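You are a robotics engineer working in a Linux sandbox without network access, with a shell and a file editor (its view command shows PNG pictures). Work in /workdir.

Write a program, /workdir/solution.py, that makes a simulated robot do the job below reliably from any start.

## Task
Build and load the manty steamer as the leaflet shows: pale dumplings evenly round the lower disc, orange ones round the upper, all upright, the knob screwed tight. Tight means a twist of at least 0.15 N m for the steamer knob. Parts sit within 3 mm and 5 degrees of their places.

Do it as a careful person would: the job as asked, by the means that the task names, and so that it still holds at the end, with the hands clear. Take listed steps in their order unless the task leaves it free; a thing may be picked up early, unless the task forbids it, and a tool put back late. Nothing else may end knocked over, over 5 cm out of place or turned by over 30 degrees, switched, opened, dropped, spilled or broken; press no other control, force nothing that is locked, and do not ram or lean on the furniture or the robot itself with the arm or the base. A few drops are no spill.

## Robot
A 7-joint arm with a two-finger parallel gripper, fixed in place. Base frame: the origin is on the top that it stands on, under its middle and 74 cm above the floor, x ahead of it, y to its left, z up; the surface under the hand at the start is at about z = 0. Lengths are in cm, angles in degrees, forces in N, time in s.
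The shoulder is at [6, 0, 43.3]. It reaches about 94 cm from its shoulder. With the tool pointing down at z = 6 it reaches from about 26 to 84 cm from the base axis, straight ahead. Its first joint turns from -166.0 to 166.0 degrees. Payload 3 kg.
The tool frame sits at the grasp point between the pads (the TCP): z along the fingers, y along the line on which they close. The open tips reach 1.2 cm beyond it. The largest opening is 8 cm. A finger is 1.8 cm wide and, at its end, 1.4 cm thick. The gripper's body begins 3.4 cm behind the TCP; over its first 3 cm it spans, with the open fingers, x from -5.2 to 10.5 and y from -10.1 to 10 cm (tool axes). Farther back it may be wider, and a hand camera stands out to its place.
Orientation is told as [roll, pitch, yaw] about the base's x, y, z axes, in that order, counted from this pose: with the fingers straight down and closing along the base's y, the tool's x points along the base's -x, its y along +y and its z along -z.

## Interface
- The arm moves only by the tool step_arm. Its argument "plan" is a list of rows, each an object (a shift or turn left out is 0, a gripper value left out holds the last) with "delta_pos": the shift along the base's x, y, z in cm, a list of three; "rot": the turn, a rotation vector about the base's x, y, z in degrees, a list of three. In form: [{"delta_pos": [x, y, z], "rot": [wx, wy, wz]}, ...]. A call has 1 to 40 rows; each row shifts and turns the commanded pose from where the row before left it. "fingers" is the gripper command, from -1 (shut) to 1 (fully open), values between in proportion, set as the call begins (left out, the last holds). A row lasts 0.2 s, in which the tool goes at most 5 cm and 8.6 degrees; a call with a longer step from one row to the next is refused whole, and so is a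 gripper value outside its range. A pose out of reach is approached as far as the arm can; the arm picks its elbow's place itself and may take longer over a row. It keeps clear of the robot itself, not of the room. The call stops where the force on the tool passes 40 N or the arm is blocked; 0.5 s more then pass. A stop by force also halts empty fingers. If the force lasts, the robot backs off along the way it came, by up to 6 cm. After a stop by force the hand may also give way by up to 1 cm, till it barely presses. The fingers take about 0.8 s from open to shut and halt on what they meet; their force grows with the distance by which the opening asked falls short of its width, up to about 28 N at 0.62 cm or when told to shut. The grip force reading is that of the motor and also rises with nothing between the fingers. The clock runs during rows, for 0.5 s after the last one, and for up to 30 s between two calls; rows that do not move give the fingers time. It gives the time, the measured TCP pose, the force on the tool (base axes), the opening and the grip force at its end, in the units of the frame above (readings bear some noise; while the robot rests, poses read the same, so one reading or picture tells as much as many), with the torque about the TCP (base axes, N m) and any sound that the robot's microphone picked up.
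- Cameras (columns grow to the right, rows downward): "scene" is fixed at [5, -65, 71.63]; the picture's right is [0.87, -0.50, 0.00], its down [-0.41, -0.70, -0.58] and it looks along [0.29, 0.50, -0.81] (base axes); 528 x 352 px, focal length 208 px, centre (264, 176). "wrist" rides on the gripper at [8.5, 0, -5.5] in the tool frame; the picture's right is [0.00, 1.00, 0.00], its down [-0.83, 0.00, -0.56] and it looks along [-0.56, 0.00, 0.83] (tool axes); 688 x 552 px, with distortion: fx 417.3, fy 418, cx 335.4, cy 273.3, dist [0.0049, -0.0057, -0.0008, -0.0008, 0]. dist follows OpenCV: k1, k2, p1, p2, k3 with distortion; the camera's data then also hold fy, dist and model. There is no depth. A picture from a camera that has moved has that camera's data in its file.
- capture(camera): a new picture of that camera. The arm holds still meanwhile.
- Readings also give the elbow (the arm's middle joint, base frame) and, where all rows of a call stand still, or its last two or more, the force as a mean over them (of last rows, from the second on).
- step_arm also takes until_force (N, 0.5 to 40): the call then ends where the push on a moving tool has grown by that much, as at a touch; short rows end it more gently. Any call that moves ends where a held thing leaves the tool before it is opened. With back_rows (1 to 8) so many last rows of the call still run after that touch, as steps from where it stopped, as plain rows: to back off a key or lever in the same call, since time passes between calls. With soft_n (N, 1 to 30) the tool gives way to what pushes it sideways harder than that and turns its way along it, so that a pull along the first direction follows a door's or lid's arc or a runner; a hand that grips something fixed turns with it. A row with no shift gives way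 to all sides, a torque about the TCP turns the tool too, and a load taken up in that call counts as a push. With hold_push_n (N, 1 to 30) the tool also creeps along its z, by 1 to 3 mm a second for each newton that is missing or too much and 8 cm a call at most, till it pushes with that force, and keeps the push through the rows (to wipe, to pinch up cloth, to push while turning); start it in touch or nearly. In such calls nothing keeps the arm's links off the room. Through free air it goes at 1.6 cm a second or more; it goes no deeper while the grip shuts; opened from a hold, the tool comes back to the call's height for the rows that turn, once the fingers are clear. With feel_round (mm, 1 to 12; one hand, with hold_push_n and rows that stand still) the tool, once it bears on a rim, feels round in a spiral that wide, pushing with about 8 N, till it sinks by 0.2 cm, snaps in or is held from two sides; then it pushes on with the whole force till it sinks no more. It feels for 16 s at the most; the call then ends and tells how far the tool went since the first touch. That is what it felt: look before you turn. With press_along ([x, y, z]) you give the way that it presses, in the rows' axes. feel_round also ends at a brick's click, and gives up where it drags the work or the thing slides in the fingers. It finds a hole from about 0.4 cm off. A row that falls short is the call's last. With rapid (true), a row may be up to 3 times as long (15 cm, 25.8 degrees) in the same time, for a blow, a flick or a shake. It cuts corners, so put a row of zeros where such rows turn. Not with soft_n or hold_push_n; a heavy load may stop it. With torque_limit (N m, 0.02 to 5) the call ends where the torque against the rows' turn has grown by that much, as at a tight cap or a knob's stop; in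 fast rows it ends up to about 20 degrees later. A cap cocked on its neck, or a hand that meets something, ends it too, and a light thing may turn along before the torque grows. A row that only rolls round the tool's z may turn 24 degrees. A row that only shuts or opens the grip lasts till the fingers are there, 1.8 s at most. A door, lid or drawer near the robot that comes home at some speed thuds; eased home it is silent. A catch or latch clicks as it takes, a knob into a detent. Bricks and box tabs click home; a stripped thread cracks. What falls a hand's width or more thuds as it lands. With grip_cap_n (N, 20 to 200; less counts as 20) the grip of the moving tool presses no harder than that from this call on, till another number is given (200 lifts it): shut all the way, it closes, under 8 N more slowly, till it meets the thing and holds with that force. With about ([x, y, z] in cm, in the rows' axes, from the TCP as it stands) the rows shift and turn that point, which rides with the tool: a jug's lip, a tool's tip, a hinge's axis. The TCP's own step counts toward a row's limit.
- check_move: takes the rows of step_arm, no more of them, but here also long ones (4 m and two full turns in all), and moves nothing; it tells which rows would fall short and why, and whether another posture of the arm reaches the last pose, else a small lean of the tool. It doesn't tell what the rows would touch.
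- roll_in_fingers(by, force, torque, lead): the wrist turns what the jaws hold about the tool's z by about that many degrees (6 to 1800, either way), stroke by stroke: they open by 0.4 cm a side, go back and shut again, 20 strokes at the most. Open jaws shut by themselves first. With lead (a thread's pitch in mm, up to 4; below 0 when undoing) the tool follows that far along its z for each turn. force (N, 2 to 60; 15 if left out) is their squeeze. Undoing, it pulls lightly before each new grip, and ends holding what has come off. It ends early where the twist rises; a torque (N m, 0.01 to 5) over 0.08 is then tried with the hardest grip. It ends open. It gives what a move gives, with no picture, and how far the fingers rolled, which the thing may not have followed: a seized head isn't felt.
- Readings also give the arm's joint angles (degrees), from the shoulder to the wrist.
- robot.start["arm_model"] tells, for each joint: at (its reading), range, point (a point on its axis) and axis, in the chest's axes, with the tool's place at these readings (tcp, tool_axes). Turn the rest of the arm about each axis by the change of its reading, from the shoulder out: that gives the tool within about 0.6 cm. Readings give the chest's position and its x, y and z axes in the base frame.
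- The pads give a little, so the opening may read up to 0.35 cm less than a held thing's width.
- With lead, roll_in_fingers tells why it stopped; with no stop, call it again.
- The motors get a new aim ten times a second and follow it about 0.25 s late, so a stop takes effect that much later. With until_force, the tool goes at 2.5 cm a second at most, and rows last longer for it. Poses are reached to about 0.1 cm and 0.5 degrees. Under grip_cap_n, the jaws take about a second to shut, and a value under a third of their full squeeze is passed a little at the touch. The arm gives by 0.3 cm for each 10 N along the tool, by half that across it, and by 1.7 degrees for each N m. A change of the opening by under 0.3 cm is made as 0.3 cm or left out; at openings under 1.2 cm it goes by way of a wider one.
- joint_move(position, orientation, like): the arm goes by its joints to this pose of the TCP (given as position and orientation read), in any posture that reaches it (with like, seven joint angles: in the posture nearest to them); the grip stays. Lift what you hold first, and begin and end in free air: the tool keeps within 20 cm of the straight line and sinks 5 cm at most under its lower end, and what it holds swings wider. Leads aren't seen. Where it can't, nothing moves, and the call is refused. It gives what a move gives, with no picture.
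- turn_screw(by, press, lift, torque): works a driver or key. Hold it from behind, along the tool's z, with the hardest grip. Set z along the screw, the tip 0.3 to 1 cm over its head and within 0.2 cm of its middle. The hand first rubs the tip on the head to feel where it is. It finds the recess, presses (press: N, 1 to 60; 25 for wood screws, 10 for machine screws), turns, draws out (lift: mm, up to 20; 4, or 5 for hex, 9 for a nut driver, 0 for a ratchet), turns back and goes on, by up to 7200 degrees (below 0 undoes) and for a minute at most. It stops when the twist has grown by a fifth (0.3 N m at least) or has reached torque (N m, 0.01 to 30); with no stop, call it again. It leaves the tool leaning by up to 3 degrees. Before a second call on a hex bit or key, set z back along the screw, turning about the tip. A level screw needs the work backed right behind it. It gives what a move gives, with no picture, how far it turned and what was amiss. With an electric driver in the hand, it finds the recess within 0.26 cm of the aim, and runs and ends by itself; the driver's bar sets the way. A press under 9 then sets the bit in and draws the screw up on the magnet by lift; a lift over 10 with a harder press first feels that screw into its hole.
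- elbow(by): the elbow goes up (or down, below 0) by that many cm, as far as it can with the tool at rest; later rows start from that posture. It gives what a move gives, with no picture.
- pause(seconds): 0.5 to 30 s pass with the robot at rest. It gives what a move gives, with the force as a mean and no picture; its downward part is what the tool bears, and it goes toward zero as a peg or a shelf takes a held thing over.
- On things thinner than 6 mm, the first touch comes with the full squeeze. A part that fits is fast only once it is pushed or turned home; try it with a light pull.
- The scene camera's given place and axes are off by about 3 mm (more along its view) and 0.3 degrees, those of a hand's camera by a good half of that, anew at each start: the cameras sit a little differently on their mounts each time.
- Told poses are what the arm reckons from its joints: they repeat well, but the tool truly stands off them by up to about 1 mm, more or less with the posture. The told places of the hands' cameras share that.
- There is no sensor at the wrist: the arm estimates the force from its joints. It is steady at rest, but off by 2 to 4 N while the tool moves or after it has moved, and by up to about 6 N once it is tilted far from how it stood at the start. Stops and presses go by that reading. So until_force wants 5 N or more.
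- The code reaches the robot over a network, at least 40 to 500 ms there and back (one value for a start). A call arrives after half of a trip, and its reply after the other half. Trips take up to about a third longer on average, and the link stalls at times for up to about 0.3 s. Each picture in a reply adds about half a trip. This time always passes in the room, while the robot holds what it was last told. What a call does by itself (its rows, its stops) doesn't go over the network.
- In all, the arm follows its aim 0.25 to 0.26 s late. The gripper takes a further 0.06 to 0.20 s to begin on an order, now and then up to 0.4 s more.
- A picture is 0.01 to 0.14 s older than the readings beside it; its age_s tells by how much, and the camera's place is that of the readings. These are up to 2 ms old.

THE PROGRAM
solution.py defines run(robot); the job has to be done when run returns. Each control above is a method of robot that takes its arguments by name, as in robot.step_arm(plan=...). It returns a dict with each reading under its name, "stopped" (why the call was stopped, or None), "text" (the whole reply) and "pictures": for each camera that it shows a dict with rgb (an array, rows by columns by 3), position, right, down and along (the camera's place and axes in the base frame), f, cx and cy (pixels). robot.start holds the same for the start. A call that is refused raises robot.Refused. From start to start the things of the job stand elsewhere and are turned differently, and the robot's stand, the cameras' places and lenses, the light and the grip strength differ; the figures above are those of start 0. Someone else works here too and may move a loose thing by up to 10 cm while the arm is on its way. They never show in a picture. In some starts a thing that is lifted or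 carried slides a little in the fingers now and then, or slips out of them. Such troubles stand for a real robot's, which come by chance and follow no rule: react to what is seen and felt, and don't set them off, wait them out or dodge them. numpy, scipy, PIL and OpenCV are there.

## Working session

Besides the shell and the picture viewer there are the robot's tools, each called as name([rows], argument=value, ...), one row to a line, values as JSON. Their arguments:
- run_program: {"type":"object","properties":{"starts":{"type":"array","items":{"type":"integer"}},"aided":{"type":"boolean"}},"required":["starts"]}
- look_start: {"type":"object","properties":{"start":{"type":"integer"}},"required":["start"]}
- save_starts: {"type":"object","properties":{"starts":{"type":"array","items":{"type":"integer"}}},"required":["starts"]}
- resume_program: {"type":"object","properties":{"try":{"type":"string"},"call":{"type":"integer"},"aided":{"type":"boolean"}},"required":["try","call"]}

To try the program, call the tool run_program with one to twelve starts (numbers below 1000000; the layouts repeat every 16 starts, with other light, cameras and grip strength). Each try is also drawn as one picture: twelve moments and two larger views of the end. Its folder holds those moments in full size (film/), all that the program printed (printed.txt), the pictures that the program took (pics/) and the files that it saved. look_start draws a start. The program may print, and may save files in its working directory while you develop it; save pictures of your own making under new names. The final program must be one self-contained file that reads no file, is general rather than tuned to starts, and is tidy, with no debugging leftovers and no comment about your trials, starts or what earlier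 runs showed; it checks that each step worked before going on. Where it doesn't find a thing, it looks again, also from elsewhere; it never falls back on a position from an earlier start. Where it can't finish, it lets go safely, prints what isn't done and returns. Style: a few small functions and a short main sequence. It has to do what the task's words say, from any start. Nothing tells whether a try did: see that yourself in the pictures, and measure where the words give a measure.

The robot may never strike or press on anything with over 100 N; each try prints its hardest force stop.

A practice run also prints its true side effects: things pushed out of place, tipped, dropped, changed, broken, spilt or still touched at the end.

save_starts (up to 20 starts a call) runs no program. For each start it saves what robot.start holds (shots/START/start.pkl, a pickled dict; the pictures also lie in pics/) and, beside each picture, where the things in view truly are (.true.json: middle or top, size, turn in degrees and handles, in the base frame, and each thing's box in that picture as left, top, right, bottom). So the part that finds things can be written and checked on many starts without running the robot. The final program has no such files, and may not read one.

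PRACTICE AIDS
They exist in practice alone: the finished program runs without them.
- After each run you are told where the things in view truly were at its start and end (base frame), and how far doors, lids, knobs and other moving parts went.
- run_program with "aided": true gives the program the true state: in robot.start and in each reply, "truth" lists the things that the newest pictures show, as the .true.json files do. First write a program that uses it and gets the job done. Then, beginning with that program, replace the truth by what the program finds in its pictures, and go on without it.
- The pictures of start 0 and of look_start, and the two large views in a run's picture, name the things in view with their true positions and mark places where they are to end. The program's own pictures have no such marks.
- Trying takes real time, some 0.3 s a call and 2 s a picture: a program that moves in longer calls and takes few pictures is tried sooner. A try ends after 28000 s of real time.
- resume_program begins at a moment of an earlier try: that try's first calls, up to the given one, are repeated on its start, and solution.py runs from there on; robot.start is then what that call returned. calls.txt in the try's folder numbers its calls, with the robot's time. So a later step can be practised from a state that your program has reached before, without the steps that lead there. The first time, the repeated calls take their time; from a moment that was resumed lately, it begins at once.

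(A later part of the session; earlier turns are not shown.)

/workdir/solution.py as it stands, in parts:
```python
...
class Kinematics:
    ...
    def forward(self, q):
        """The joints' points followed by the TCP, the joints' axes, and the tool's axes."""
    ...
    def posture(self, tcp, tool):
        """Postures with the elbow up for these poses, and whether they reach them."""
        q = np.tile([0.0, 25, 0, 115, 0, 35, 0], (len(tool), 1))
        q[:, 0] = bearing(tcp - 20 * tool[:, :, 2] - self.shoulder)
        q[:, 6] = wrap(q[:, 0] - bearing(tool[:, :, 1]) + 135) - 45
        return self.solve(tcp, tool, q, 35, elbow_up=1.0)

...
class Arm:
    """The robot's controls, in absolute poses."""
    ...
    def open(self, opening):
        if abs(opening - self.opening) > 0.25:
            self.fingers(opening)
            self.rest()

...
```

```bash
cd /workdir && cat src/f_job.py
```

```text
# ---------------------------------------------------------------- handling

def hold_softly(arm, brim):
    """Close on a dumpling in two of the jaws' least steps; tells whether the hold is neither hard nor slack."""
    for opening in (brim, brim + 0.5) * 3 + (brim,):
        arm.fingers(opening)
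        if abs(arm.opening - brim) < 0.06:
            break
    for _ in range(2):
        before = arm.opening
        for less in (0.21, 0.27):
            arm.fingers(before - less)
            for _ in range(2):
                if arm.reply["grasp_force"] > 3.3 or arm.opening < before - 0.45:
                    return False
                arm.rest()
            if arm.opening < before - 0.12:
                break
    return 0.8 < arm.squeeze() < 2.8 and 4.5 < arm.opening < 4.8


def hold_firmly(arm):
    """Shut the fingers; tells whether they have met something."""
    arm.fingers(0, cap=200)
    return arm.rest()["gripper_width"] > 1.5


def hover_point(thing, foot, tool):
    return grip_point(thing, foot, tool) - HOVER * tool[:, 2]


def close_look(arm, route):
    """A picture of the route's thing from just before the grip."""
    thing, tool = route.thing, route.tools[0]
    arm.open(thing.kind.opening)
    travel(arm, hover_point(thing, thing.at, tool), tool)
    return arm.look()


def take_hold(arm, route):
    """Sight the route's thing from close by and grip it, till the hold feels right."""
    thing, tool = route.thing, route.tools[0]
    for brim in BRIMS:
        if span(locate(close_look(arm, route), thing)) > 1.0:
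            raise Setback(f"the {thing.kind.name} has been moved")
        grip = grip_point(thing, thing.at, tool)
        arm.go(grip - 4 * tool[:, 2], tool)
        arm.go(grip, tool, speed=1.0, until_force=8)
        arm.settle(grip, tool)
        if hold_softly(arm, brim) if thing.kind.soft else hold_firmly(arm):
            return
        let_go(arm, thing.kind.opening)
    raise Setback(f"the fingers get no good hold of the {thing.kind.name}")


def pick(arm, route):
    """Grip and lift the route's thing; tells how far off its known place it was found."""
    thing, tool, known = route.thing, route.tools[0], route.thing.at
    take_hold(arm, route)
    change = thing.at - known
    arm.load, arm.trail = thing, []
    arm.go(route.tcps[0] + change, tool, speed=1.5)
    if not arm.holds():
        raise Setback(f"the {thing.kind.name} didn't come along")
    arm.go(route.tcps[1], route.tools[1])
    return change


def carry(arm, route):
    arm.go(route.tcps[2:], route.tools[2:], speed=2.0)
    if not arm.holds():
        raise Setback(f"the {route.thing.kind.name} has slipped out of the fingers")


def let_go(arm, opening):
    """Open the fingers and back off along them."""
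    arm.open(opening)
    arm.load = None
    arm.go(arm.tcp - HOVER * arm.tool[:, 2], arm.tool, speed=2.0)


def set_down(arm, goal):
    thing, tool = arm.load, arm.tool
    grip = grip_point(thing, goal, tool)
    arm.go(grip + 0.6 * UP, tool, speed=1.0)
    arm.settle(grip, tool)
    thing.at = goal
    let_go(arm, thing.kind.opening)


def clear_hand(arm):
    """After a setback: take a load back the way it came, let go and withdraw."""
    way = arm.trail[::-1]
    for _ in range(8):
        if not way or not arm.holds():
            break
        way = way[arm.follow(*map(np.array, zip(*way)), speed=1.0, until_force=10):]
        if "force" in (arm.reply["stopped"] or "") and np.linalg.norm(arm.tcp - arm.trail[0][0]) < 5:
            break
    if arm.tcp[2] < ROD_TOP + 5:
        arm.open(max(arm.opening, arm.load.kind.opening if arm.load else 5.0))
        arm.move(arm.tcp - HOVER * arm.tool[:, 2], speed=2.0)
    if arm.load:
        arm.load.upright = False
    arm.load = None
    arm.move(high_point(arm.model, arm.tcp, arm.tool))


def in_reach(arm, route):
    """Take the empty hand to where the route begins, and ask the robot whether it can go the whole of it."""
    thing, take, put = route.thing, route.tools[0], route.tools[-1]
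    hover = hover_point(thing, thing.at, take)
    try:
        travel(arm, high_point(arm.model, hover, take), take)
    except arm.robot.Refused:
        return False
    return arm.can_go([hover, grip_point(thing, thing.at, take), *route.tcps, grip_point(thing, route.goal, put),
                       hover_point(thing, route.goal, put)], [take, take, *route.tools, put, put])


def find_route(arm, table, errands, tilts, level):
    """A route for the first of these pairs of a thing and its goal that has one; None if none has."""
    for thing, goal in errands:
        for short in (0.0, 0.4, 0.8) if tilts is ALL_TILTS else (0.0,):
            thing.short = short
            for route in islice(plan_routes(arm.model, table, thing, goal, tilts, level), 6):
                if in_reach(arm, route):
                    return route
    return None


def bring_nearer(arm, table, things):
    """Set one of these awkwardly lying things on a free part of the table; tells whether there was a way."""
    errands = [(thing, place) for thing in things for place in table.free_places(arm.model.shoulder)]
    route = find_route(arm, table, errands, ALL_TILTS, 4.8 + max(BOARD_TOP, *(thing.at[2] for thing in things)))
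    if route:
        pick(arm, route)
        carry(arm, route)
        set_down(arm, route.goal)
    return bool(route)


def choose_route(arm, table, errands, tilts, level):
    """Like find_route, but a thing is first brought nearer where there is none."""
    route = find_route(arm, table, errands, tilts, level)
    if not route and bring_nearer(arm, table, [thing for thing, _ in errands]):
        route = find_route(arm, table, errands, tilts, level)
    if not route:
        raise Setback(f"there is no way to bring the {errands[0][0].kind.name}")
    return route


# ---------------------------------------------------------------- the steps of the leaflet

def set_upright(arm, table, thing):
    """Set a thing that has tipped over on its foot again, if need be by way of a free place."""
    for _ in range(8):
        inspect(arm, table, thing)
        if thing.upright:
            return
        thing.nod = RIGHTING
        righted = bring_nearer(arm, table, [thing])
        thing.nod = 0.0
        if not righted and not bring_nearer(arm, table, [thing]):
            break
    raise Setback(f"the {thing.kind.name} can't be set upright")


def right_fallen(arm, table):
    for thing in table.things:
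        if thing.kind.lean or not thing.upright:
            set_upright(arm, table, thing)


def make_room(arm, table):
    """Fetch out what the steamer would box in."""
    for thing in table.loose(KNOB) + table.loose(PALE) + table.loose(ORANGE):
        if table.top.kind is STAND and boxed_in(arm.model, table, thing):
            bring_nearer(arm, table, [thing])


def sight_rod(arm, table, route):
    """Look at the steamer in the posture that will bring a part to its rod."""
    arm.open(8.0)
    travel(arm, table.rod + 22 * UP, route.tools[-1])
    locate_steamer(arm.look(), table)


def see_held_disc(arm):
    """The foot and the axis of the disc in the fingers, which has to sit as it was gripped."""
    expected = arm.tcp - DISC.grip_height * UP
    foot, axis, _ = fit_disc(arm.look(), expected) or (None, None, None)
    if foot is None or np.linalg.norm(foot - expected) > 0.8 or span(axis) > 0.07:
        raise Setback("the disc has slid in the fingers")
    return foot, axis


def line_up_disc(arm, over):
    """Bring the held disc's foot to this place, level, by its holes."""
    for _ in range(5):
        foot, axis = see_held_disc(arm)
        if span(foot - over) < 0.07 and abs(foot[2] - over[2]) < 0.3 and span(axis) < 0.015:
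            return foot
        levelled = Rotation.align_vectors(UP, axis)[0].as_matrix()
        arm.settle(over + levelled @ (arm.tcp - foot), levelled @ arm.tool)
    raise Setback("the disc won't line up with the rod")


def lower_on_rod(arm, depth):
    """Go down by this much from just over the rod; where the bore catches on its end, feel for the way."""
    top = arm.tcp[2]
    for _ in range(6):
        before = arm.tcp[2]
        arm.move(np.r_[arm.tcp[:2], top - depth], speed=min(0.5, depth / 6), until_force=8)
        if arm.tcp[2] < top - depth + 0.3 or not arm.holds():
            return
        if arm.tcp[2] > max(before - 0.15, top - 0.9):
            arm.note(arm.robot.step_arm(plan=[{}] * 3, hold_push_n=8, feel_round=3, press_along=[0, 0, -1]))
    raise Setback(f"the {arm.load.kind.name} won't go down the rod")


def mount_disc(arm, table, seat):
    """Thread a disc on the rod and down to this seat, unless one is there."""
    if table.top.at[2] > seat - 0.1:
        return
    tilts = (52, 56) if seat == SEATS[0] else (-20, -10, 0, 10, 20, 30, 40, 50)
    food = np.mean([thing.at for thing in table.all(PALE if seat == SEATS[0] else ORANGE)], 0)
    discs = sorted(table.loose(DISC), key=lambda disc: span(disc.at - food))
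    route = choose_route(arm, table, [(disc, table.rod + seat * UP) for disc in discs], tilts, OVER_ROD)
    sight_rod(arm, table, route)
    pick(arm, route)
    see_held_disc(arm)
    carry(arm, route)
    foot = line_up_disc(arm, table.rod + (ROD_TOP + 0.6) * UP)
    lower_on_rod(arm, foot[2] - seat)
    route.thing.at = table.rod + seat * UP
    table.close_stack()
    let_go(arm, DISC.opening)
    locate_steamer(arm.look(), table)


def ring_errands(arm, table, kind):
    """Each dumpling that is out of place with each slot that is free for it, the handiest pair first."""
    shoulder, dumplings = arm.model.shoulder, table.all(kind)
    slots = table.top.at + polar(RING, table.phase + 72 * np.arange(5), DISC_FLOOR)
    misses = np.array([span(slots - thing.at) for thing in dumplings])
    stray = sorted(np.flatnonzero(misses.min(1) > SLACK), key=lambda i: span(dumplings[i].at - shoulder))
    empty = sorted(np.flatnonzero(misses.min(0) > SLACK), key=lambda j: -span(slots[j] - shoulder))
    pairs = [((misses[i, j] > 3, abs(a - b), abs(span(dumplings[i].at - shoulder) - 50)), dumplings[i], slots[j])
             for a, i in enumerate(stray) for b, j in enumerate(empty) if np.delete(misses[:, j], i).min() > 5.3]
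    return [dumplings[i] for i in stray], [pair[1:] for pair in sorted(pairs, key=lambda pair: pair[0])]


def load_disc(arm, table, kind):
    """Set dumplings on the top disc till a look from above shows each of the kind in a slot."""
    for _ in range(3 * kind.count):
        if not table.loose(kind):
            return
        view = view_from_above(arm, table.rod, table.top.at[2] + 16)
        locate_steamer(view, table)
        for thing in filter(table.on_steamer, table.all(kind)):
            locate(view, thing)
        stray, errands = ring_errands(arm, table, kind)
        if not stray:
            return
        route = find_route(arm, table, errands, ALL_TILTS, max(6.0, table.top.at[2] + 2.5))
        if route is None:
            if bring_nearer(arm, table, stray):
                continue
            raise Setback(f"there is no way to bring a {kind.name}")
        change = pick(arm, route)
        goal = route.goal + change / 2 * table.on_steamer(route.thing)  # its middle lies between the two sightings
        carry(arm, route)
        seen = fit_disc(arm.look(), table.top.at)
        set_down(arm, goal + (seen[0] - table.top.at if seen else 0) * np.array([1, 1, 0]))
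    raise Setback(f"the {kind.name}s won't stay in their places")


def mount_knob(arm, table):
    """Set the knob on the end of the rod, down to where its thread begins."""
    knob = table.all(KNOB)[0]
    if knob.fixed:
        return
    route = choose_route(arm, table, [(knob, table.rod + ROD_TOP * UP)], (0,), OVER_ROD)
    sight_rod(arm, table, route)
    pick(arm, route)
    carry(arm, route)
    expected = arm.tcp - KNOB.grip_height * UP
    foot, score = fit_outline(arm.look(), KNOB, expected, 1.0)
    if score < 0.36 or span(foot - expected) > 0.3:
        raise Setback("the knob has slid in the fingers")
    arm.settle(grip_point(knob, table.rod + (ROD_TOP + 0.5) * UP, arm.tool), route.tools[-1])
    lower_on_rod(arm, 0.5 + KNOB_SLIDE)
    knob.at = table.rod + SEATS[2] * UP
    table.close_stack()
    let_go(arm, KNOB.opening)


def screw_stroke(arm, grip, tool):
    """Give the knob one stroke from this pose, and a hard turn more if it resists; tells whether it did."""
    arm.open(KNOB.opening)
    arm.go(grip, tool)
    arm.settle(grip, tool)
    stopped = arm.note(arm.robot.roll_in_fingers(by=STROKE, force=20, torque=TWIST, lead=PITCH))
    if stopped and "twist" not in stopped or span(arm.tcp - grip) > 0.5:
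        raise Setback(stopped or "the hand has drawn the steamer aside")
    if stopped:
        hold_firmly(arm)
        arm.go(arm.tcp, turn(-18 * UP) @ arm.tool)
    return bool(stopped)


def screw_round(arm, table):
    """Sight the knob anew and give it some strokes; tells whether it has resisted two of them in a row."""
    knob = table.all(KNOB)[0]
    tool = attitude(bearing(knob.at - arm.model.shoulder), 0)
    arm.open(KNOB.opening)
    travel(arm, hover_point(knob, knob.at, tool), tool)
    view = arm.look()
    locate_steamer(view, table)
    at, score = fit_outline(view, KNOB, knob.at + 0.3 * UP, 1.0)
    if score < 0.4 or span(at - knob.at) > 0.8:
        knob.fixed = False
        raise Setback("the knob isn't on the rod")
    grip, resisted = grip_point(knob, knob.at, tool) + 0.2 * UP, 0
    arm.go(grip, tool, speed=1.0, until_force=8)
    for _ in range(8):
        resisted = resisted + 1 if screw_stroke(arm, grip, turn(0.6 * STROKE * UP) @ tool) else 0
        if resisted == 2:
            break
    let_go(arm, KNOB.opening)
    return resisted == 2


def tighten_knob(arm, table):
    if not any(screw_round(arm, table) for _ in range(5)):
        raise Setback("the knob doesn't get tight")


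ATTEMPTS = 20
STEPS = [("fallen parts upright", right_fallen), ("room to work", make_room),
         ("lower disc", mount_disc, SEATS[0]), ("pale dumplings", load_disc, PALE),
         ("upper disc", mount_disc, SEATS[1]), ("orange dumplings", load_disc, ORANGE),
         ("knob on the rod", mount_knob), ("knob tight", tighten_knob)]


def run(robot):
    """Go through the steps; after a setback, look everything over again and go on with what is left."""
    arm, table, undone = Arm(robot), Table(), STEPS
    while table.setbacks < ATTEMPTS:
        try:
            take_stock(arm, table)
            for number, (_, step, *details) in enumerate(STEPS):
                undone = STEPS[number:]
                step(arm, table, *details)
            rise(arm)
            print("The steamer is built and loaded, and its knob is tight.")
            return
        except (Setback, robot.Refused, ValueError) as setback:
            print(f"Setback: {setback}")
            table.setbacks += 1
            clear_hand(arm)
    print("Not done:", ", ".join(name for name, *_ in undone))
```

```bash
cd /workdir && cat src/z_dev.py; cat exp19.py; cat ed.py; cat sm.py; cat mont.py
```

```text
# ---------------------------------------------------------------- DEV
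import pickle, traceback
np.set_printoptions(precision=2, suppress=True, linewidth=200)
NAMES = {'stand': 'steamer stand', 'disc': 'steamer disc', 'pale dumpling': 'meat dumpling', 'orange dumpling': 'pumpkin dumpling', 'knob': 'steamer knob'}
DEV = dict(truth=[], calls=0, pics=0, views=[], jaw=[], tag='')
def log(*a): print(f"[{DEV['calls']}/{DEV['pics']}]", *[round(float(x), 3) if isinstance(x, (float, np.floating)) else x for x in a])
def desc(r): return f"t{np.degrees(np.arcsin(r.tools[0][2,0])):.0f}{'>%.0f' % np.degrees(np.arcsin(r.tools[-1][2,0])) if r.thing.nod else ''} h{wrap(bearing(r.tools[0][:,1])-90):.0f}>{wrap(bearing(r.tools[-1][:,1])-90):.0f} l{r.tcps[-1][2]:.0f}"
def truth(kind, near):
    T = [t for t in DEV['truth'] if t['name'] == NAMES[kind.name]]
    if not T: return None
    t = min(T, key=lambda t: span(np.array(t['centre']) - near))
    return np.array([*t['centre'][:2], t['foot_top_z'][0], t['tilt'], t['yaw']])
SKIP = ('clock','position','orientation','contact_force','moment','gripper_width','grasp_force','joint angles','elbow','chest position','chest axes')
def extra(d): return [l for l in d['text'].split('\n') if l.split(':')[0] not in SKIP and not l.startswith(('joints allow', 'mean force', 'stopped', 'stops so far'))]
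def show(arm, tag):
    d = arm.reply
    log('  ', tag, 'F', d['contact_force'], 'M', d['moment'], 'w', d['gripper_width'], 'g', d['grasp_force'], np.int32(d['joint angles']))
class Spy:
    def __init__(s, r): s.r = r; s.start = r.start; s.Refused = r.Refused
    def __getattr__(s, n):
        def f(**k):
            d = getattr(s.r, n)(**k); DEV['calls'] += 1
            if n == 'capture':
                DEV['pics'] += 1; DEV['truth'] = d.get('truth') or []
                for t in DEV['truth']:
                    if t['name'] in NAMES.values() and t['tilt'] > 8 and (key := (t['name'], round(t['tilt'] / 20))) not in DEV:
                        DEV[key] = 1; log('TILTED', t['name'], t['centre'], t['tilt'])
            elif n == 'check_move':
                if 'every' not in d['text']: log('      >', d['text'][:150])
            else:
                DEV['jaw'].append((d['gripper_width'], d['grasp_force']))
                if (d.get('stopped') or extra(d)) and not ('left' in str(d.get('stopped')) and k.get('plan') == [{}]): log('      >', n, d.get('stopped'), extra(d), d['position'] if 'left' in str(d.get('stopped')) else '')
            return d
        return f
def after(name, fn, owner=None, before=None):
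    old = getattr(owner, name) if owner else globals()[name]
    def new(*a, **k):
        if before: before(*a, **k)
        r = old(*a, **k); fn(r, *a, **k); return r
    setattr(owner, name, new) if owner else globals().__setitem__(name, new)
def _looked(v, s):
    DEV['views'].append(dict(n=DEV['pics'], call=DEV['calls'], tag=DEV['tag'], tcp=s.tcp, tool=s.tool, opening=s.opening, mount=s.mount, truth=DEV['truth'], pic={k: x for k, x in v.picture.items() if k != 'rgb'}))
    if s.load and s.load.kind.soft:
        t = truth(s.load.kind, s.tcp)
        if t is not None: log('     held [] 0 ', t - [*(s.tcp - grip_point(s.load, np.zeros(3), s.tool)), 0, 0])
after('look', _looked, Arm)
after('squeeze', lambda r, s: log('     holds', r, s.opening), Arm)
after('hold_softly', lambda r, arm, brim: log('     jaw' if r else '     JAW BAD', brim, *DEV['jaw'][:9]), before=lambda *a: DEV['jaw'].clear())
def _located(r, view, thing, reach=1.5):
    t = truth(thing.kind, thing.at)
    log('  seen', thing.kind.name, thing.at, 'change', span(r), 'err', None if t is None else thing.at - t[:3], None if t is None else t[3:])
after('locate', _located)
after('in_reach', lambda r, arm, route: log('route' if r else 'NOT IN REACH', route.thing.kind.name, route.thing.at, route.goal, desc(route), route.thing.short))
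after('find_route', lambda r, arm, table, errands, *a: r or log('no route', [(t.kind.name, t.at) for t, _ in errands[:1]]))
after('find_loose_parts', lambda r, views, table: log('found', r, [(t.kind.name[:4], *t.at.round(1).tolist()) + ((t.kind.lean, t.kind.toward) if t.kind.lean else ()) for t in table.things if not t.fixed]))
def _ring(r, arm, table, kind):
    slots = table.top.at + polar(RING, table.phase + 72 * np.arange(5), DISC_FLOOR); D = table.all(kind)
    log('RING', kind.name, np.array([span(slots - t.at).min() for t in D]), [span(truth(kind, t.at)[:3] - slots + table.top.at - truth(DISC, table.top.at)[:3]).min().round(2).item() for t in D if t.at[2] > 2 and truth(kind, t.at) is not None and truth(DISC, table.top.at) is not None])
after('ring_errands', _ring)
after('inspect', lambda r, arm, table, t: log('INSPECT', t.kind.name, t.at, t.kind.lean, t.kind.toward, truth(t.kind, t.at)))
after('see_held_disc', lambda r, arm: log('in hand', r[0] - arm.tcp + DISC.grip_height * UP, r[1]))
after('screw_stroke', lambda r, arm, grip, tool: r and log('     hard', arm.tcp - grip))
_init = Setback.__init__
Setback.__init__ = lambda s, m: (log('SETBACK', m), _init(s, m))[1]
_run = run
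def run(robot):
    try: _run(Spy(robot))
    except Exception: log('EXC', traceback.format_exc()[-900:])
    pickle.dump(DEV['views'], open('views.pkl', 'wb'))
    print('\n' * 3000)

def _run(robot):
    arm, table = Arm(robot), Table()
    take_stock(arm, table)
    rng = np.random.default_rng(int(abs(arm.tcp[1]) * 1000))
    for kind in (PALE, ORANGE, PALE, KNOB):
        try:
            things = [t for t in table.all(kind) if 26 < span(t.at) < 78 and t.upright]
            if not things: continue
            thing = things[rng.integers(len(things))]
            thing.nod = RIGHTING; thing.kind = replace(kind, lean=180)
            route = find_route(arm, table, [(thing, p) for p in table.free_places(arm.model.shoulder)], ALL_TILTS, 8.0)
            thing.kind = kind; thing.nod = 0
            if not route: continue
            pick(arm, route); carry(arm, route)
            sign = np.sign(route.tools[-1][2, 0] - route.tools[0][2, 0])
            arm.follow([route.goal + rng.uniform(7, 10) * UP], [arm.tool @ turn([0, 0, rng.normal(0, 10)]) @ turn([0, sign * rng.uniform(10, 35), 0])])
            log('DROP', kind.name, arm.tcp)
            arm.open(8.0); arm.rest()
        except (Setback, robot.Refused) as e:
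            log('FAILED', e)
        for k in range(3):
            clear_hand(arm)
            try:
                take_stock(arm, table); right_fallen(arm, table)
                log('RIGHTED'); break
            except (Setback, robot.Refused) as e:
                log('FAILED', e); table.setbacks += 1
        else: return
def sub(f, a, b, n=1):
    s=open(f).read(); assert s.count(a)>=1, (f,a); assert n==0 or s.count(a)==n, (f,a,s.count(a)); open(f,'w').write(s.replace(a,b))
def between(f, a, b, new):
    s=open(f).read(); i=s.index(a); j=s.index(b,i); open(f,'w').write(s[:i]+new+s[j:])
A='src/a_head.py'; B='src/b_vision.py'; C='src/c_arm.py'; D='src/d_plan.py'; E='src/e_find.py'; F='src/f_job.py'; Z='src/z_dev.py'
import sys,glob,re
for d in sorted(glob.glob(f'runs/{sys.argv[1]}_start*'), key=lambda d:int(d.split('start')[1])):
    L=[l for l in open(d+'/printed.txt').read().split('\n') if l.strip()]
    print('==',d[5:],L[-1][:60], re.findall(r'^\[(\d+/\d+)\]',"\n".join(L),re.M)[-1])
    for k in ('pale','orange'):
        r=[l for l in L if 'RING '+k in l]
        if r: print('   ',k,len(r),r[-1].split('dumpling')[1])
    for l in L:
        if re.search('TILTED|limit at|SETBACK|EXC|no route|NOT IN|felt|Error|heard',l): print('   ',l[:150])
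        m=re.search(r'knob held \[.*\] ([\d.]+) ',l)
        if m and float(m.group(1))<.55: print('   ',l[:130])
        m=re.search(r'  held \[.*\] [\d.]+ \[(.*)\]',l)
        if m:
            v=[float(x) for x in m.group(1).split()]
            if max(map(abs,v[:3]))>.3 or v[3]>4: print('   ',l[:130])
        m=re.search(r'seen .* ([\d.]+) \[',l)
        if m and float(m.group(1))<.46: print('   ',l[:130])
    print('    hard',[re.findall(r'-?\d+(?=\.0)',l)[1:] for l in L if ' hard ' in l])
import glob,re,sys
from PIL import Image, ImageDraw
d='runs/'+sys.argv[1]
fs=sorted(glob.glob(d+'/pics/*_wrist.png'), key=lambda f:int(re.findall(r'(\d+)_wrist',f)[0]))
caps=[int(l.split()[0]) for l in open(d+'/calls.txt') if 'capture' in l]
m=dict(zip(caps,fs[1:])); sel=list(map(int,sys.argv[2:]))
im=Image.new('RGB',(4*430,345*((len(sel)+3)//4)))
for i,c in enumerate(sel):
    p=Image.open(m[c]).resize((430,345)); ImageDraw.Draw(p).text((5,5),str(c),fill=(255,255,0)); im.paste(p,(i%4*430,i//4*345))
im.save('/tmp/a.png')
```

```bash
cd /workdir && ls runs/065_start2 && grep -v '^$' runs/065_start2/printed.txt | grep -n -E 'route|DROP|SETBACK|INSPECT|RIGHTED|FAILED|blocked|found|TILTED' | cut -c1-330
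```

```text
calls.txt
film
film.png
pics
printed.txt
solution.py
views.pkl
1:[24/12] found [] [('stan', 52.7, 27.0, 0.0), ('disc', 23.9, 28.3, 0.0), ('disc', 76.8, 37.1, 0.0), ('knob', 48.5, 7.2, 0.0), ('oran', 75.0, 11.1, 1.2), ('oran', 83.2, 14.2, 1.2), ('oran', 81.6, 5.7, 1.2), ('oran', 89.5, 9.1, 1.2), ('oran', 73.5, 2.8, 1.2), ('pale', 35.3, -0.8, 1.2), ('pale', 31.3, 6.4, 1.2), ('pale', 22.6, 6.9
2:[39/16] found [] [('stan', 52.7, 26.9, 0.0), ('disc', 23.9, 28.4, 0.0), ('disc', 76.9, 37.3, 0.0), ('knob', 48.3, 7.3, 0.0), ('oran', 75.2, 11.2, 1.2), ('oran', 83.4, 14.2, 1.2), ('oran', 81.8, 5.9, 1.2), ('oran', 89.8, 9.2, 1.2), ('oran', 73.7, 3.1, 1.2), ('pale', 31.3, 6.5, 1.2), ('pale', 35.4, -0.6, 1.2), ('pale', 22.6, 7.0
3:[42/16] route pale dumpling [35.4  -0.64  1.2 ] [60.  7.  0.] t44>-28 h-8>-30 l10 0.0
12:[106/18] DROP pale dumpling [59.98  7.06  9.11]
14:[119/19] TILTED meat dumpling [59.5, 7.1, 1.9] 180
15:[141/30] found [] [('stan', 52.7, 26.9, 0.0), ('disc', 23.9, 28.4, 0.0), ('disc', 76.9, 37.3, 0.0), ('knob', 48.3, 7.3, 0.0), ('oran', 75.1, 11.2, 1.2), ('oran', 81.7, 5.8, 1.2), ('oran', 83.4, 14.1, 1.2), ('oran', 73.6, 3.0, 1.2), ('oran', 89.8, 9.2, 1.2), ('pale', 59.6, 7.4, 0.0), ('pale', 31.3, 6.5, 1.2), ('pale', 22.5, 6.
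16:[152/33] INSPECT pale dumpling [59.44  7.16  0.  ] 180 0.0 [ 59.5   7.1   0.  180.   54. ]
17:[155/33] route pale dumpling [59.44  7.16  0.  ] [38. 16.  0.] t-20>51 h112>-22 l9 0.0
23:[205/35] TILTED meat dumpling [37.2, 15.9, 1.9] 126
24:[213/37] INSPECT pale dumpling [37.76 15.64  0.  ] 126 150 [ 37.2  15.9  -2.2 126.  -90. ]
25:[216/37] route pale dumpling [37.76 15.64  0.  ] [60.  7.  0.] t51>-20 h142>30 l9 0.0
31:[274/41] INSPECT pale dumpling [58.25  5.51  0.  ] 0.0 0.0 [58.3  5.5  0.   0.  70. ]
32:[274/41] RIGHTED
33:[277/41] route orange dumpling [75.12 11.16  1.2 ] [38. 16.  0.] t-28>44 h-45>-8 l10 0.0
39:[315/42] DROP orange dumpling [38.05 15.99  9.65]
41:[328/43] TILTED pumpkin dumpling [36.9, 14.1, 2.5] 90
42:[350/54] found [] [('stan', 52.7, 26.9, 0.0), ('disc', 23.9, 28.5, 0.0), ('disc', 76.9, 37.3, 0.0), ('knob', 48.3, 7.4, 0.0), ('oran', 83.3, 14.2, 1.2), ('oran', 81.8, 5.9, 1.2), ('oran', 89.8, 9.3, 1.2), ('oran', 73.7, 3.0, 1.2), ('oran', 37.0, 13.8, 0.0), ('pale', 58.1, 5.6, 0.0), ('pale', 22.6, 6.9, 1.2), ('pale', 31.3, 6.
43:[361/57] INSPECT orange dumpling [36.5  14.29  0.  ] 90 345 [  36.9   14.1   -0.7   90.  -110. ]
44:[364/57] route orange dumpling [36.5  14.29  0.  ] [39. 36.  0.] t44>-28 h-22>98 l9 0.0
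56:[471/63] INSPECT orange dumpling [38.93 35.71  0.  ] 0.0 0.0 [ 39.   35.7   0.    0.  -15. ]
57:[471/63] RIGHTED
58:[474/63] route pale dumpling [26.62 -0.56  1.2 ] [38. 16.  0.] t44>-28 h-45>180 l15 0.0
64:[512/64] DROP pale dumpling [37.99 16.01  7.68]
66:[525/65] TILTED meat dumpling [38.0, 15.4, 1.8] 140
67:[547/76] found [] [('stan', 52.7, 26.9, 0.0), ('disc', 23.9, 28.4, 0.0), ('disc', 77.0, 37.2, 0.0), ('knob', 48.3, 7.3, 0.0), ('oran', 81.8, 5.8, 1.2), ('oran', 83.4, 14.1, 1.2), ('oran', 89.9, 9.2, 1.2), ('oran', 38.8, 35.6, 0.0), ('oran', 73.6, 3.0, 1.2), ('pale', 58.2, 5.5, 0.0), ('pale', 37.6, 15.6, 0.0), ('pale', 18.0, -
68:[558/79] INSPECT pale dumpling [37.56 15.09  0.  ] 140 30 [ 38.   15.4  -1.9 140.  -93. ]
69:[561/79] route pale dumpling [37.56 15.09  0.  ] [75. 20.  0.] t37>-35 h22>15 l14 0.0
75:[598/80]       > step_arm stopped in row 14: the arm was blocked (hand on something outside); the commanded pose is now the measured one ['the forearm leant on something, up to 11 N'] 
76:[598/80] SETBACK stopped in row 14: the arm was blocked (hand on something outside); the commanded pose is now the measured one
77:[598/80] FAILED stopped in row 14: the arm was blocked (hand on something outside); the commanded pose is now the measured one
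85:[605/80]       > step_arm stopped in row 4: the arm was blocked (hand on something outside); the commanded pose is now the measured one ['the forearm leant on something, up to 18 N'] 
88:[644/92] found [] [('stan', 52.4, 27.5, 0.0), ('disc', 24.0, 28.5, 0.0), ('disc', 77.1, 37.2, 0.0), ('knob', 48.4, 7.3, 0.0), ('oran', 81.8, 5.8, 1.2), ('oran', 83.4, 14.1, 1.2), ('oran', 89.8, 9.3, 1.2), ('oran', 73.6, 3.0, 1.2), ('oran', 38.8, 35.7, 0.0), ('pale', 58.2, 5.5, 0.0), ('pale', 37.5, 15.6, 0.0), ('pale', 17.9, -
89:[655/95] INSPECT pale dumpling [37.51 15.08  0.  ] 140 30 [ 38.   15.4  -1.9 140.  -93. ]
90:[658/95] route pale dumpling [37.51 15.08  0.  ] [68. 20.  0.] t37>-35 h22>60 l9 0.0
96:[717/99] INSPECT pale dumpling [67.4  17.39  0.  ] 0.0 0.0 [67.5 17.5  0.   0.  22. ]
97:[717/99] RIGHTED
98:[720/99] route knob [48.38  7.31  0.  ] [39. 16.  0.] t-20>51 h82>-30 l11 0.0
100:[737/100] DROP knob [39.05 16.02  9.12]
101:[747/101] TILTED steamer knob [32.3, 21.0, 2.3] 154
102:[769/112] found [] [('stan', 52.3, 27.4, 0.0), ('disc', 77.0, 37.2, 0.0), ('disc', 23.8, 28.6, 0.0), ('knob', 32.0, 20.9, 0.0), ('oran', 81.8, 5.8, 1.2), ('oran', 83.4, 14.1, 1.2), ('oran', 73.6, 3.0, 1.2), ('oran', 89.8, 9.3, 1.2), ('oran', 38.7, 35.6, 0.0), ('pale', 67.4, 17.4, 0.0), ('pale', 58.1, 5.5, 0.0), ('pale', 22.6
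103:[780/115] INSPECT knob [32.04 21.22  1.2 ] 180 0.0 [  32.3   21.    -0.2  154.  -123. ]
104:[783/115] route knob [32.04 21.22  1.2 ] [45.  2.  0.] t37>-35 h45>-135 l9 0.0
106:[814/117] TILTED steamer knob [44.9, 2.1, 1.7] 71
107:[822/119] INSPECT knob [44.59  1.88  0.  ] 71 225 [ 44.9   2.1  -1.2  71.  176. ]
108:[825/119] route knob [44.59  1.88  0.  ] [38. 16.  0.] t-20>51 h53>-30 l9 0.0
110:[861/123] INSPECT knob [37.16 16.19  0.  ] 0.0 0.0 [ 37.2  16.2   0.    0.  124. ]
111:[861/123] RIGHTED
```

```bash
cd /workdir && grep -v '^$' runs/065_start5/printed.txt | grep -n -E 'route|DROP|SETBACK|INSPECT|RIGHTED|FAILED|blocked|found|TILTED' | cut -c1-330
```

```text
1:[24/12] found [] [('stan', 55.8, -17.4, 0.0), ('disc', 41.2, 9.2, 0.0), ('disc', 80.9, -29.2, 0.0), ('knob', 41.9, -29.4, 0.0), ('oran', 61.5, -51.7, 1.2), ('oran', 56.8, -44.5, 1.2), ('oran', 65.1, -44.2, 1.2), ('oran', 69.9, -51.4, 1.2), ('oran', 66.7, -58.7, 1.2), ('pale', 33.6, -11.2, 1.2), ('pale', 27.5, -4.9, 1.2), ('pal
2:[39/16] found [] [('stan', 55.5, -17.5, 0.0), ('disc', 41.0, 9.3, 0.0), ('disc', 80.8, -29.1, 0.0), ('knob', 41.6, -29.2, 0.0), ('oran', 61.5, -51.4, 1.2), ('oran', 56.8, -44.2, 1.2), ('oran', 65.1, -43.8, 1.2), ('oran', 70.0, -51.0, 1.2), ('oran', 66.6, -58.5, 1.2), ('pale', 33.5, -11.0, 1.2), ('pale', 27.3, -4.7, 1.2), ('pal
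3:[42/16] route pale dumpling [27.32 -4.71  1.2 ] [56.  3.  0.] t44>-28 h53>53 l10 0.0
9:[81/17] DROP pale dumpling [56.05  2.98  8.56]
11:[94/18] TILTED meat dumpling [56.4, 2.6, 2.4] 93
12:[116/29] found [] [('stan', 55.6, -17.5, 0.0), ('disc', 41.0, 9.2, 0.0), ('disc', 80.8, -29.1, 0.0), ('knob', 41.6, -29.2, 0.0), ('oran', 65.2, -43.9, 1.2), ('oran', 61.6, -51.4, 1.2), ('oran', 56.9, -44.2, 1.2), ('oran', 66.7, -58.6, 1.2), ('oran', 70.1, -51.1, 1.2), ('pale', 33.5, -10.9, 1.2), ('pale', 31.7, -18.9, 1.2), ('
13:[127/32] INSPECT pale dumpling [56.72  3.05  0.  ] 126 30 [ 56.4   2.6  -1.3  93.  154. ]
14:[127/32] no route [('pale dumpling', array([56.72,  3.05,  0.  ]))]
15:[130/32] route pale dumpling [56.72  3.05  0.  ] [ 50. -35.   0.] t0 h8>-22 l14 0.0
31:[251/37] SETBACK the fingers get no good hold of the pale dumpling
32:[251/37] FAILED the fingers get no good hold of the pale dumpling
33:[257/38] TILTED meat dumpling [55.7, 2.2, 1.9] 126
34:[279/49] found [] [('stan', 55.5, -17.4, 0.0), ('disc', 40.9, 9.2, 0.0), ('disc', 80.8, -29.0, 0.0), ('knob', 41.6, -29.2, 0.0), ('oran', 61.5, -51.4, 1.2), ('oran', 65.2, -43.8, 1.2), ('oran', 56.8, -44.3, 1.2), ('oran', 70.0, -51.0, 1.2), ('oran', 66.6, -58.5, 1.2), ('pale', 33.5, -10.9, 1.2), ('pale', 56.2, 2.1, 0.0), ('pa
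35:[290/52] INSPECT pale dumpling [55.95  2.81  0.  ] 126 240 [  55.7    2.2   -2.2  126.  -176. ]
36:[293/52] route pale dumpling [55.95  2.81  0.  ] [ 50. -35.   0.] t-20>51 h53>45 l19 0.0
42:[332/53]       > step_arm stopped in row 20: the arm was blocked (forearm on something outside); the commanded pose is now the measured one ['the forearm leant on something, up to 25 N'] 
43:[332/53] SETBACK stopped in row 20: the arm was blocked (forearm on something outside); the commanded pose is now the measured one
44:[332/53] FAILED stopped in row 20: the arm was blocked (forearm on something outside); the commanded pose is now the measured one
47:[339/53]       > step_arm stopped in row 5: the arm was blocked (forearm on something outside); the commanded pose is now the measured one ['the forearm leant on something, up to 43 N', 'hardest press of base, trunk or arm so far: 42 N'] 
55:[346/53]       > step_arm stopped in row 5: the arm was blocked (forearm on something outside); the commanded pose is now the measured one ['the forearm leant on something, up to 48 N', 'hardest press of base, trunk or arm so far: 42 N'] 
63:[353/53]       > step_arm stopped in row 5: the arm was blocked (hand on something outside); the commanded pose is now the measured one ['the forearm leant on something, up to 41 N', 'hardest press of base, trunk or arm so far: 42 N'] 
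71:[360/53]       > step_arm stopped in row 4: the arm was blocked (forearm on something outside); the commanded pose is now the measured one ['the forearm leant on something, up to 33 N', 'hardest press of base, trunk or arm so far: 42 N'] 
79:[367/53]       > step_arm stopped in row 3: the arm was blocked (forearm on something outside); the commanded pose is now the measured one ['the forearm leant on something, up to 25 N', 'hardest press of base, trunk or arm so far: 42 N'] 
87:[374/53]       > step_arm stopped in row 3: the arm was blocked (hand on something outside); the commanded pose is now the measured one ['the forearm leant on something, up to 24 N', 'hardest press of base, trunk or arm so far: 42 N'] 
95:[381/53]       > step_arm stopped in row 3: the arm was blocked (hand on something outside); the commanded pose is now the measured one ['the forearm leant on something, up to 24 N', 'hardest press of base, trunk or arm so far: 42 N'] 
103:[388/53]       > step_arm stopped in row 3: the arm was blocked (forearm on something outside); the commanded pose is now the measured one ['the forearm leant on something, up to 27 N', 'hardest press of base, trunk or arm so far: 42 N'] 
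122:[418/65] found [] [('stan', 56.2, -17.8, 0.0), ('disc', 41.0, 9.3, 0.0), ('disc', 80.7, -29.1, 0.0), ('knob', 41.6, -29.2, 0.0), ('oran', 61.5, -51.4, 1.2), ('oran', 65.2, -43.8, 1.2), ('oran', 56.8, -44.2, 1.2), ('oran', 70.0, -51.0, 1.2), ('oran', 66.7, -58.6, 1.2), ('pale', 52.8, -33.3, 0.0), ('pale', 31.7, -18.8, 1.2), (
131:[429/68] INSPECT pale dumpling [ 52.89 -33.28   0.  ] 0.0 0.0 [ 53.  -33.3   0.    0.   81. ]
132:[429/68] RIGHTED
135:[432/68] route orange dumpling [ 56.82 -44.21   1.2 ] [56.  3.  0.] t-28>44 h-38>-105 l15 0.0
177:[470/69] SETBACK the orange dumpling has slipped out of the fingers
178:[470/69] FAILED the orange dumpling has slipped out of the fingers
204:[506/81] found [] [('stan', 56.2, -17.7, 0.0), ('disc', 40.9, 9.2, 0.0), ('disc', 80.7, -29.1, 0.0), ('knob', 41.6, -29.2, 0.0), ('oran', 61.5, -51.4, 1.2), ('oran', 65.1, -43.9, 1.2), ('oran', 70.0, -51.0, 1.2), ('oran', 54.9, -28.9, 1.2), ('oran', 66.6, -58.5, 1.2), ('pale', 52.6, -33.6, 0.0), ('pale', 33.4, -10.9, 1.2), (
213:[517/84] INSPECT orange dumpling [ 55.59 -29.19   0.  ] 0.0 0.0 [  55.6  -29.2    0.     0.  -132. ]
214:[517/84] RIGHTED
217:[520/84] route pale dumpling [ 25.26 -12.95   1.2 ] [56.  3.  0.] t-28>44 h165>-105 l10 0.0
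288:[586/86] DROP pale dumpling [56.02  3.05  9.12]
313:[621/98] found [] [('stan', 56.1, -17.7, 0.0), ('disc', 41.0, 9.3, 0.0), ('disc', 80.7, -29.0, 0.0), ('knob', 41.6, -29.1, 0.0), ('oran', 65.1, -43.9, 1.2), ('oran', 61.5, -51.4, 1.2), ('oran', 69.9, -51.0, 1.2), ('oran', 54.9, -28.8, 1.2), ('oran', 66.6, -58.4, 1.2), ('pale', 54.4, -3.0, 0.0), ('pale', 52.7, -33.6, 0.0), ('
322:[632/101] INSPECT pale dumpling [54.26 -3.51  0.  ] 126 60 [  54.7   -2.9   -1.8  126.  -146. ]
323:[632/101] no route [('pale dumpling', array([54.26, -3.51,  0.  ]))]
326:[635/101] route pale dumpling [54.26 -3.51  0.  ] [43. -8.  0.] t0 h-90>-105 l9 0.0
383:[691/105] INSPECT pale dumpling [42.95 -8.    0.  ] 126 45 [  43.5   -7.5   -1.8  126.  -161. ]
386:[694/105] route pale dumpling [42.95 -8.    0.  ] [56.  3.  0.] t-28>44 h-128>-98 l9 0.0
444:[751/109] INSPECT pale dumpling [55.28  0.74  0.  ] 0.0 0.0 [ 55.3   0.8   0.    0.  105. ]
445:[751/109] RIGHTED
448:[754/109] route knob [ 41.6 -29.1   0. ] [43. -8.  0.] t-28>44 h-90>60 l11 0.0
467:[772/110] DROP knob [43.03 -7.99  8.47]
477:[782/111] TILTED steamer knob [49.2, -9.7, 1.9] 180
489:[804/122] found [] [('stan', 56.1, -17.8, 0.0), ('disc', 41.0, 9.2, 0.0), ('disc', 80.8, -29.0, 0.0), ('knob', 49.0, -10.1, 0.0), ('oran', 65.1, -43.8, 1.2), ('oran', 61.5, -51.4, 1.2), ('oran', 70.0, -51.0, 1.2), ('oran', 54.8, -29.0, 1.2), ('oran', 66.7, -58.5, 1.2), ('pale', 55.2, 0.7, 0.0), ('pale', 52.7, -33.6, 0.0), ('
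498:[815/125] INSPECT knob [49.19 -9.64  0.  ] 180 0.0 [ 49.2  -9.7   0.  180.  119. ]
501:[818/125] route knob [49.19 -9.64  0.  ] [ 41. -23.   0.] t-28>44 h-75>-30 l9 0.0
531:[848/127] TILTED steamer knob [40.8, -23.5, 1.8] 74
538:[856/129] INSPECT knob [ 40.52 -23.41   0.  ] 71 150 [ 40.8 -23.5  -1.3  74.  -97. ]
539:[856/129] no route [('knob', array([ 40.52, -23.41,   0.  ]))]
542:[859/129] route knob [ 40.52 -23.41   0.  ] [44. -8.  0.] t0 h-75>-45 l9 0.0
577:[896/133] INSPECT knob [43.93 -6.99  0.  ] 71 180 [ 44.3  -7.   -0.9  74.  -41. ]
578:[896/133] no route [('knob', array([43.93, -6.99,  0.  ]))]
581:[899/133] route knob [43.93 -6.99  0.  ] [ 41. -23.   0.] t0 h-105>-82 l9 0.0
615:[935/137] INSPECT knob [ 40.95 -23.48   0.  ] 71 195 [ 41.3 -23.3  -1.2  71.  -38. ]
618:[938/137] route knob [ 40.95 -23.48   0.  ] [44. -8.  0.] t-28>44 h15>68 l9 0.0
654:[976/141] INSPECT knob [43.88 -8.41  0.  ] 0.0 0.0 [43.9 -8.4  0.   0.  42. ]
655:[976/141] RIGHTED
```

```bash
cd /workdir && sed -n '590,606p' runs/065_start2/calls.txt | cut -c1-300; sed -n '326,341p' runs/065_start5/calls.txt | cut -c1-300; grep -v '^$' runs/065_start2/printed.txt | sed -n '69,87p' | cut -c1-250; ls runs/065_start2/film
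```

```text
590 896.2 s step_arm
591 902.8 s step_arm
592 903.6 s step_arm
593 904.4 s step_arm
594 905.2 s step_arm
595 906.0 s step_arm
596 906.8 s step_arm
597 907.6 s step_arm
598 910.9 s step_arm
599 911.7 s step_arm
600 912.5 s step_arm
601 913.3 s step_arm
602 914.1 s step_arm
603 914.9 s step_arm
604 915.7 s step_arm
605 917.0 s step_arm
606 917.8 s step_arm
326 489.7 s step_arm
327 490.5 s step_arm
328 491.3 s step_arm
329 492.1 s step_arm
330 493.1 s step_arm
331 493.9 s step_arm
332 498.4 s step_arm
333 499.2 s step_arm
334 500.0 s step_arm
335 500.8 s step_arm
336 501.6 s step_arm
337 502.4 s step_arm
338 503.2 s step_arm
339 504.6 s step_arm
340 505.4 s step_arm
341 506.1 s step_arm
[561/79] route pale dumpling [37.56 15.09  0.  ] [75. 20.  0.] t37>-35 h22>15 l14 0.0
[566/80]   seen pale dumpling [37.57 15.09  0.  ] change 0.006 err [-0.43 -0.31  1.9 ] [140. -93.]
[582/80]      holds 1.067 4.75
[582/80]      jaw 5.27 (5.27, 0.0) (5.0, 0.5) (5.0, 0.7) (5.0, 0.7) (4.78, 1.9) (4.75, 1.1) (4.75, 1.1) (4.75, 1.1) (4.75, 0.5)
[589/80]      holds 1.35 4.75
[597/80]      holds 1.3 4.75
[598/80]       > step_arm stopped in row 14: the arm was blocked (hand on something outside); the commanded pose is now the measured one ['the forearm leant on something, up to 11 N'] 
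[598/80] SETBACK stopped in row 14: the arm was blocked (hand on something outside); the commanded pose is now the measured one
[598/80] FAILED stopped in row 14: the arm was blocked (hand on something outside); the commanded pose is now the measured one
[599/80]       > step_arm None ['the forearm leant on something, up to 8 N'] 
[600/80]       > step_arm None ['the forearm leant on something, up to 8 N'] 
[601/80]       > step_arm None ['the forearm leant on something, up to 8 N'] 
[602/80]       > step_arm None ['the forearm leant on something, up to 8 N'] 
[603/80]       > step_arm None ['the forearm leant on something, up to 8 N'] 
[604/80]       > step_arm None ['the forearm leant on something, up to 8 N'] 
[604/80]      holds 1.233 4.75
[605/80]       > step_arm stopped in row 4: the arm was blocked (hand on something outside); the commanded pose is now the measured one ['the forearm leant on something, up to 18 N'] 
[611/80]      holds 1.433 4.75
[612/80]       > step_arm None ['the forearm leant on something, up to 19 N'] 
00_0s.png
01_44s.png
02_107s.png
03_152s.png
04_222s.png
05_312s.png
06_488s.png
07_674s.png
08_838s.png
09_982s.png
10_1218s.png
11_1388s.png
```

View /workdir/runs/065_start5/film.png

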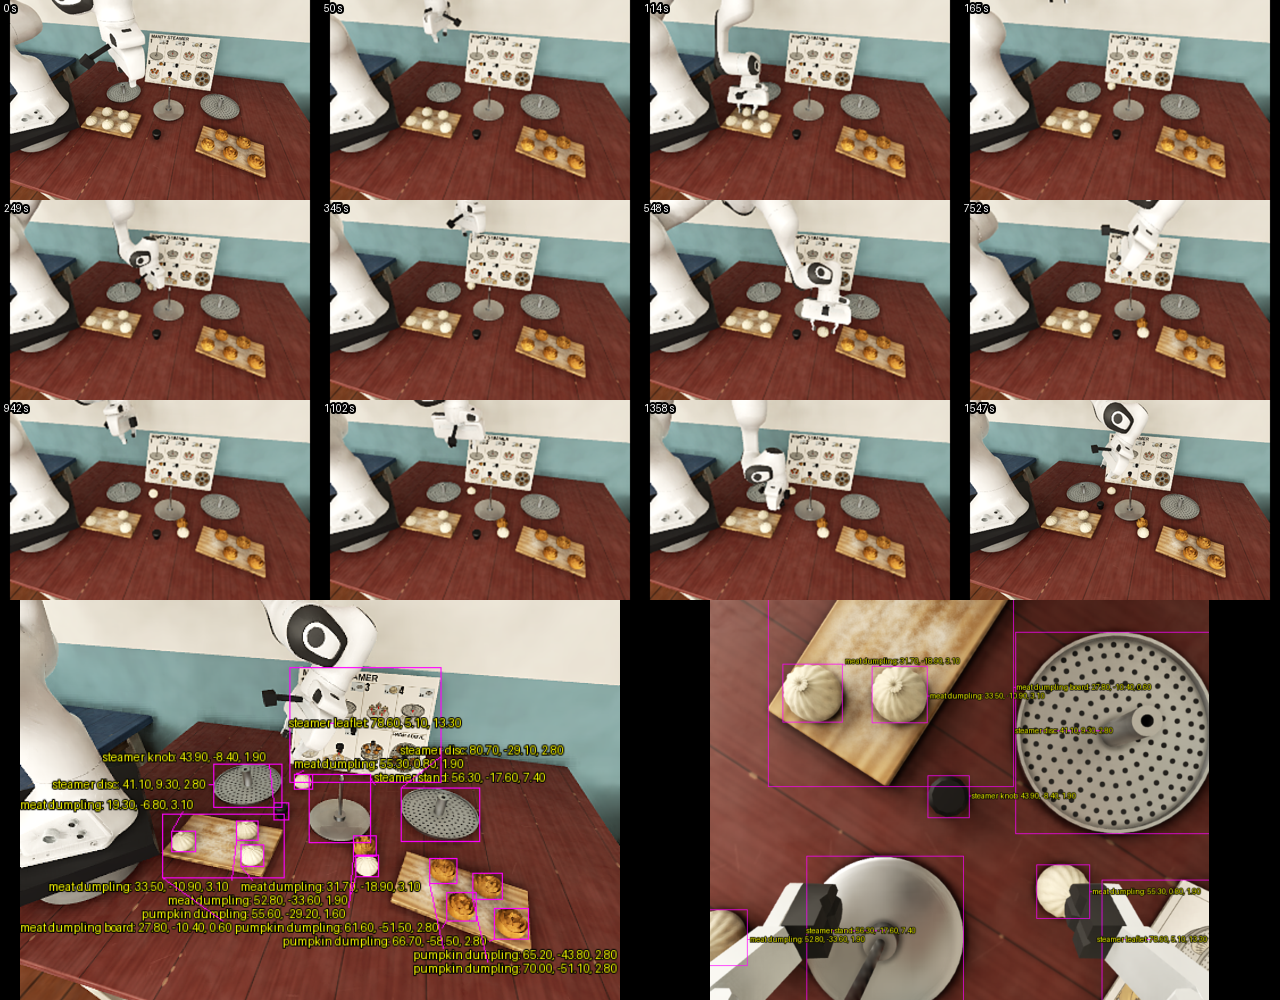

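```bash
cd /workdir && cat > exp20.py <<'EOF'

def _run(robot):
    arm = Arm(robot)
    log('q', arm.q, 'tcp', arm.tcp, robot.start.get('elbow'))
    log('tool', arm.tool)
    P, A, T = arm.model.forward(arm.q[None])
    log('joints', P[0])
    log('model posture', arm.model.posture(arm.tcp, arm.tool[None]))
    d = robot.capture(camera='scene')
    for t in d.get('truth') or []: log(t['name'], t['centre'], t['tilt'])
EOF
cat src/[a-z]_*.py exp20.py > solution.py; python -c "import ast;ast.parse(open('solution.py').read())"
```

```text
(no output)
```

resume_program(try="065_start5", call=332, aided=true)

```text
start 5: the program ran to its end; ended at 499 s after 1 calls; force stops 0; side effects: mt meat is still touched; mt stand is still touched; picture: runs/066_start5/film.png
truly, at the start (base frame, cm): steamer stand middle [55.7, -17.4, 7.4], turned -31.0 degrees; steamer disc middle [41.1, 9.3, 2.8], turned -55.0 degrees; meat dumpling middle [19.3, -6.8, 3.1], turned -45.0 degrees; meat dumpling middle [25.3, -13.0, 3.1], turned 5.0 degrees; meat dumpling middle [31.7, -18.9, 3.1], turned 55.0 degrees; meat dumpling middle [27.4, -4.8, 3.1], turned 105.0 degrees; meat dumpling middle [33.5, -10.9, 3.1], turned 155.0 degrees; steamer disc middle [80.7, -29.1, 2.8], turned -52.0 degrees; pumpkin dumpling middle [56.9, -44.3, 2.8], turned -56.0 degrees; pumpkin dumpling middle [61.6, -51.5, 2.8], turned -6.0 degrees; pumpkin dumpling middle [66.7, -58.5, 2.8], turned 44.0 degrees; pumpkin dumpling middle [65.2, -43.8, 2.8], turned 94.0 degrees; pumpkin dumpling middle [70.0, -51.1, 2.8], turned 144.0 degrees; steamer knob middle [41.8, -29.1, 1.9], turned -73.0 degrees; meat dumpling board middle [27.8, -10.4, 0.6], turned -45.0 degrees
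truly, at the end (base frame, cm): steamer stand middle [55.7, -17.4, 7.4], turned -31.0 degrees; steamer disc middle [41.1, 9.3, 2.8], turned -55.0 degrees; meat dumpling middle [19.3, -6.8, 3.1], turned -45.0 degrees; meat dumpling middle [25.3, -13.0, 3.1], turned 5.0 degrees; meat dumpling middle [31.7, -18.9, 3.1], turned 55.0 degrees; meat dumpling middle [49.4, -35.9, 7.0], turned 105.0 degrees; meat dumpling middle [33.5, -10.9, 3.1], turned 155.0 degrees; steamer disc middle [80.7, -29.1, 2.8], turned -52.0 degrees; pumpkin dumpling middle [56.9, -44.3, 2.8], turned -56.0 degrees; pumpkin dumpling middle [61.6, -51.5, 2.8], turned -6.0 degrees; pumpkin dumpling middle [66.7, -58.5, 2.8], turned 44.0 degrees; pumpkin dumpling middle [65.2, -43.8, 2.8], turned 94.0 degrees; pumpkin dumpling middle [70.0, -51.1, 2.8], turned 144.0 degrees; steamer knob middle [41.8, -29.1, 1.9], turned -73.0 degrees; pumpkin dumpling board middle [64.5, -49.5, 0.6], turned -56.0 degrees; meat dumpling board middle [27.8, -10.4, 0.6], turned -45.0 degrees
```

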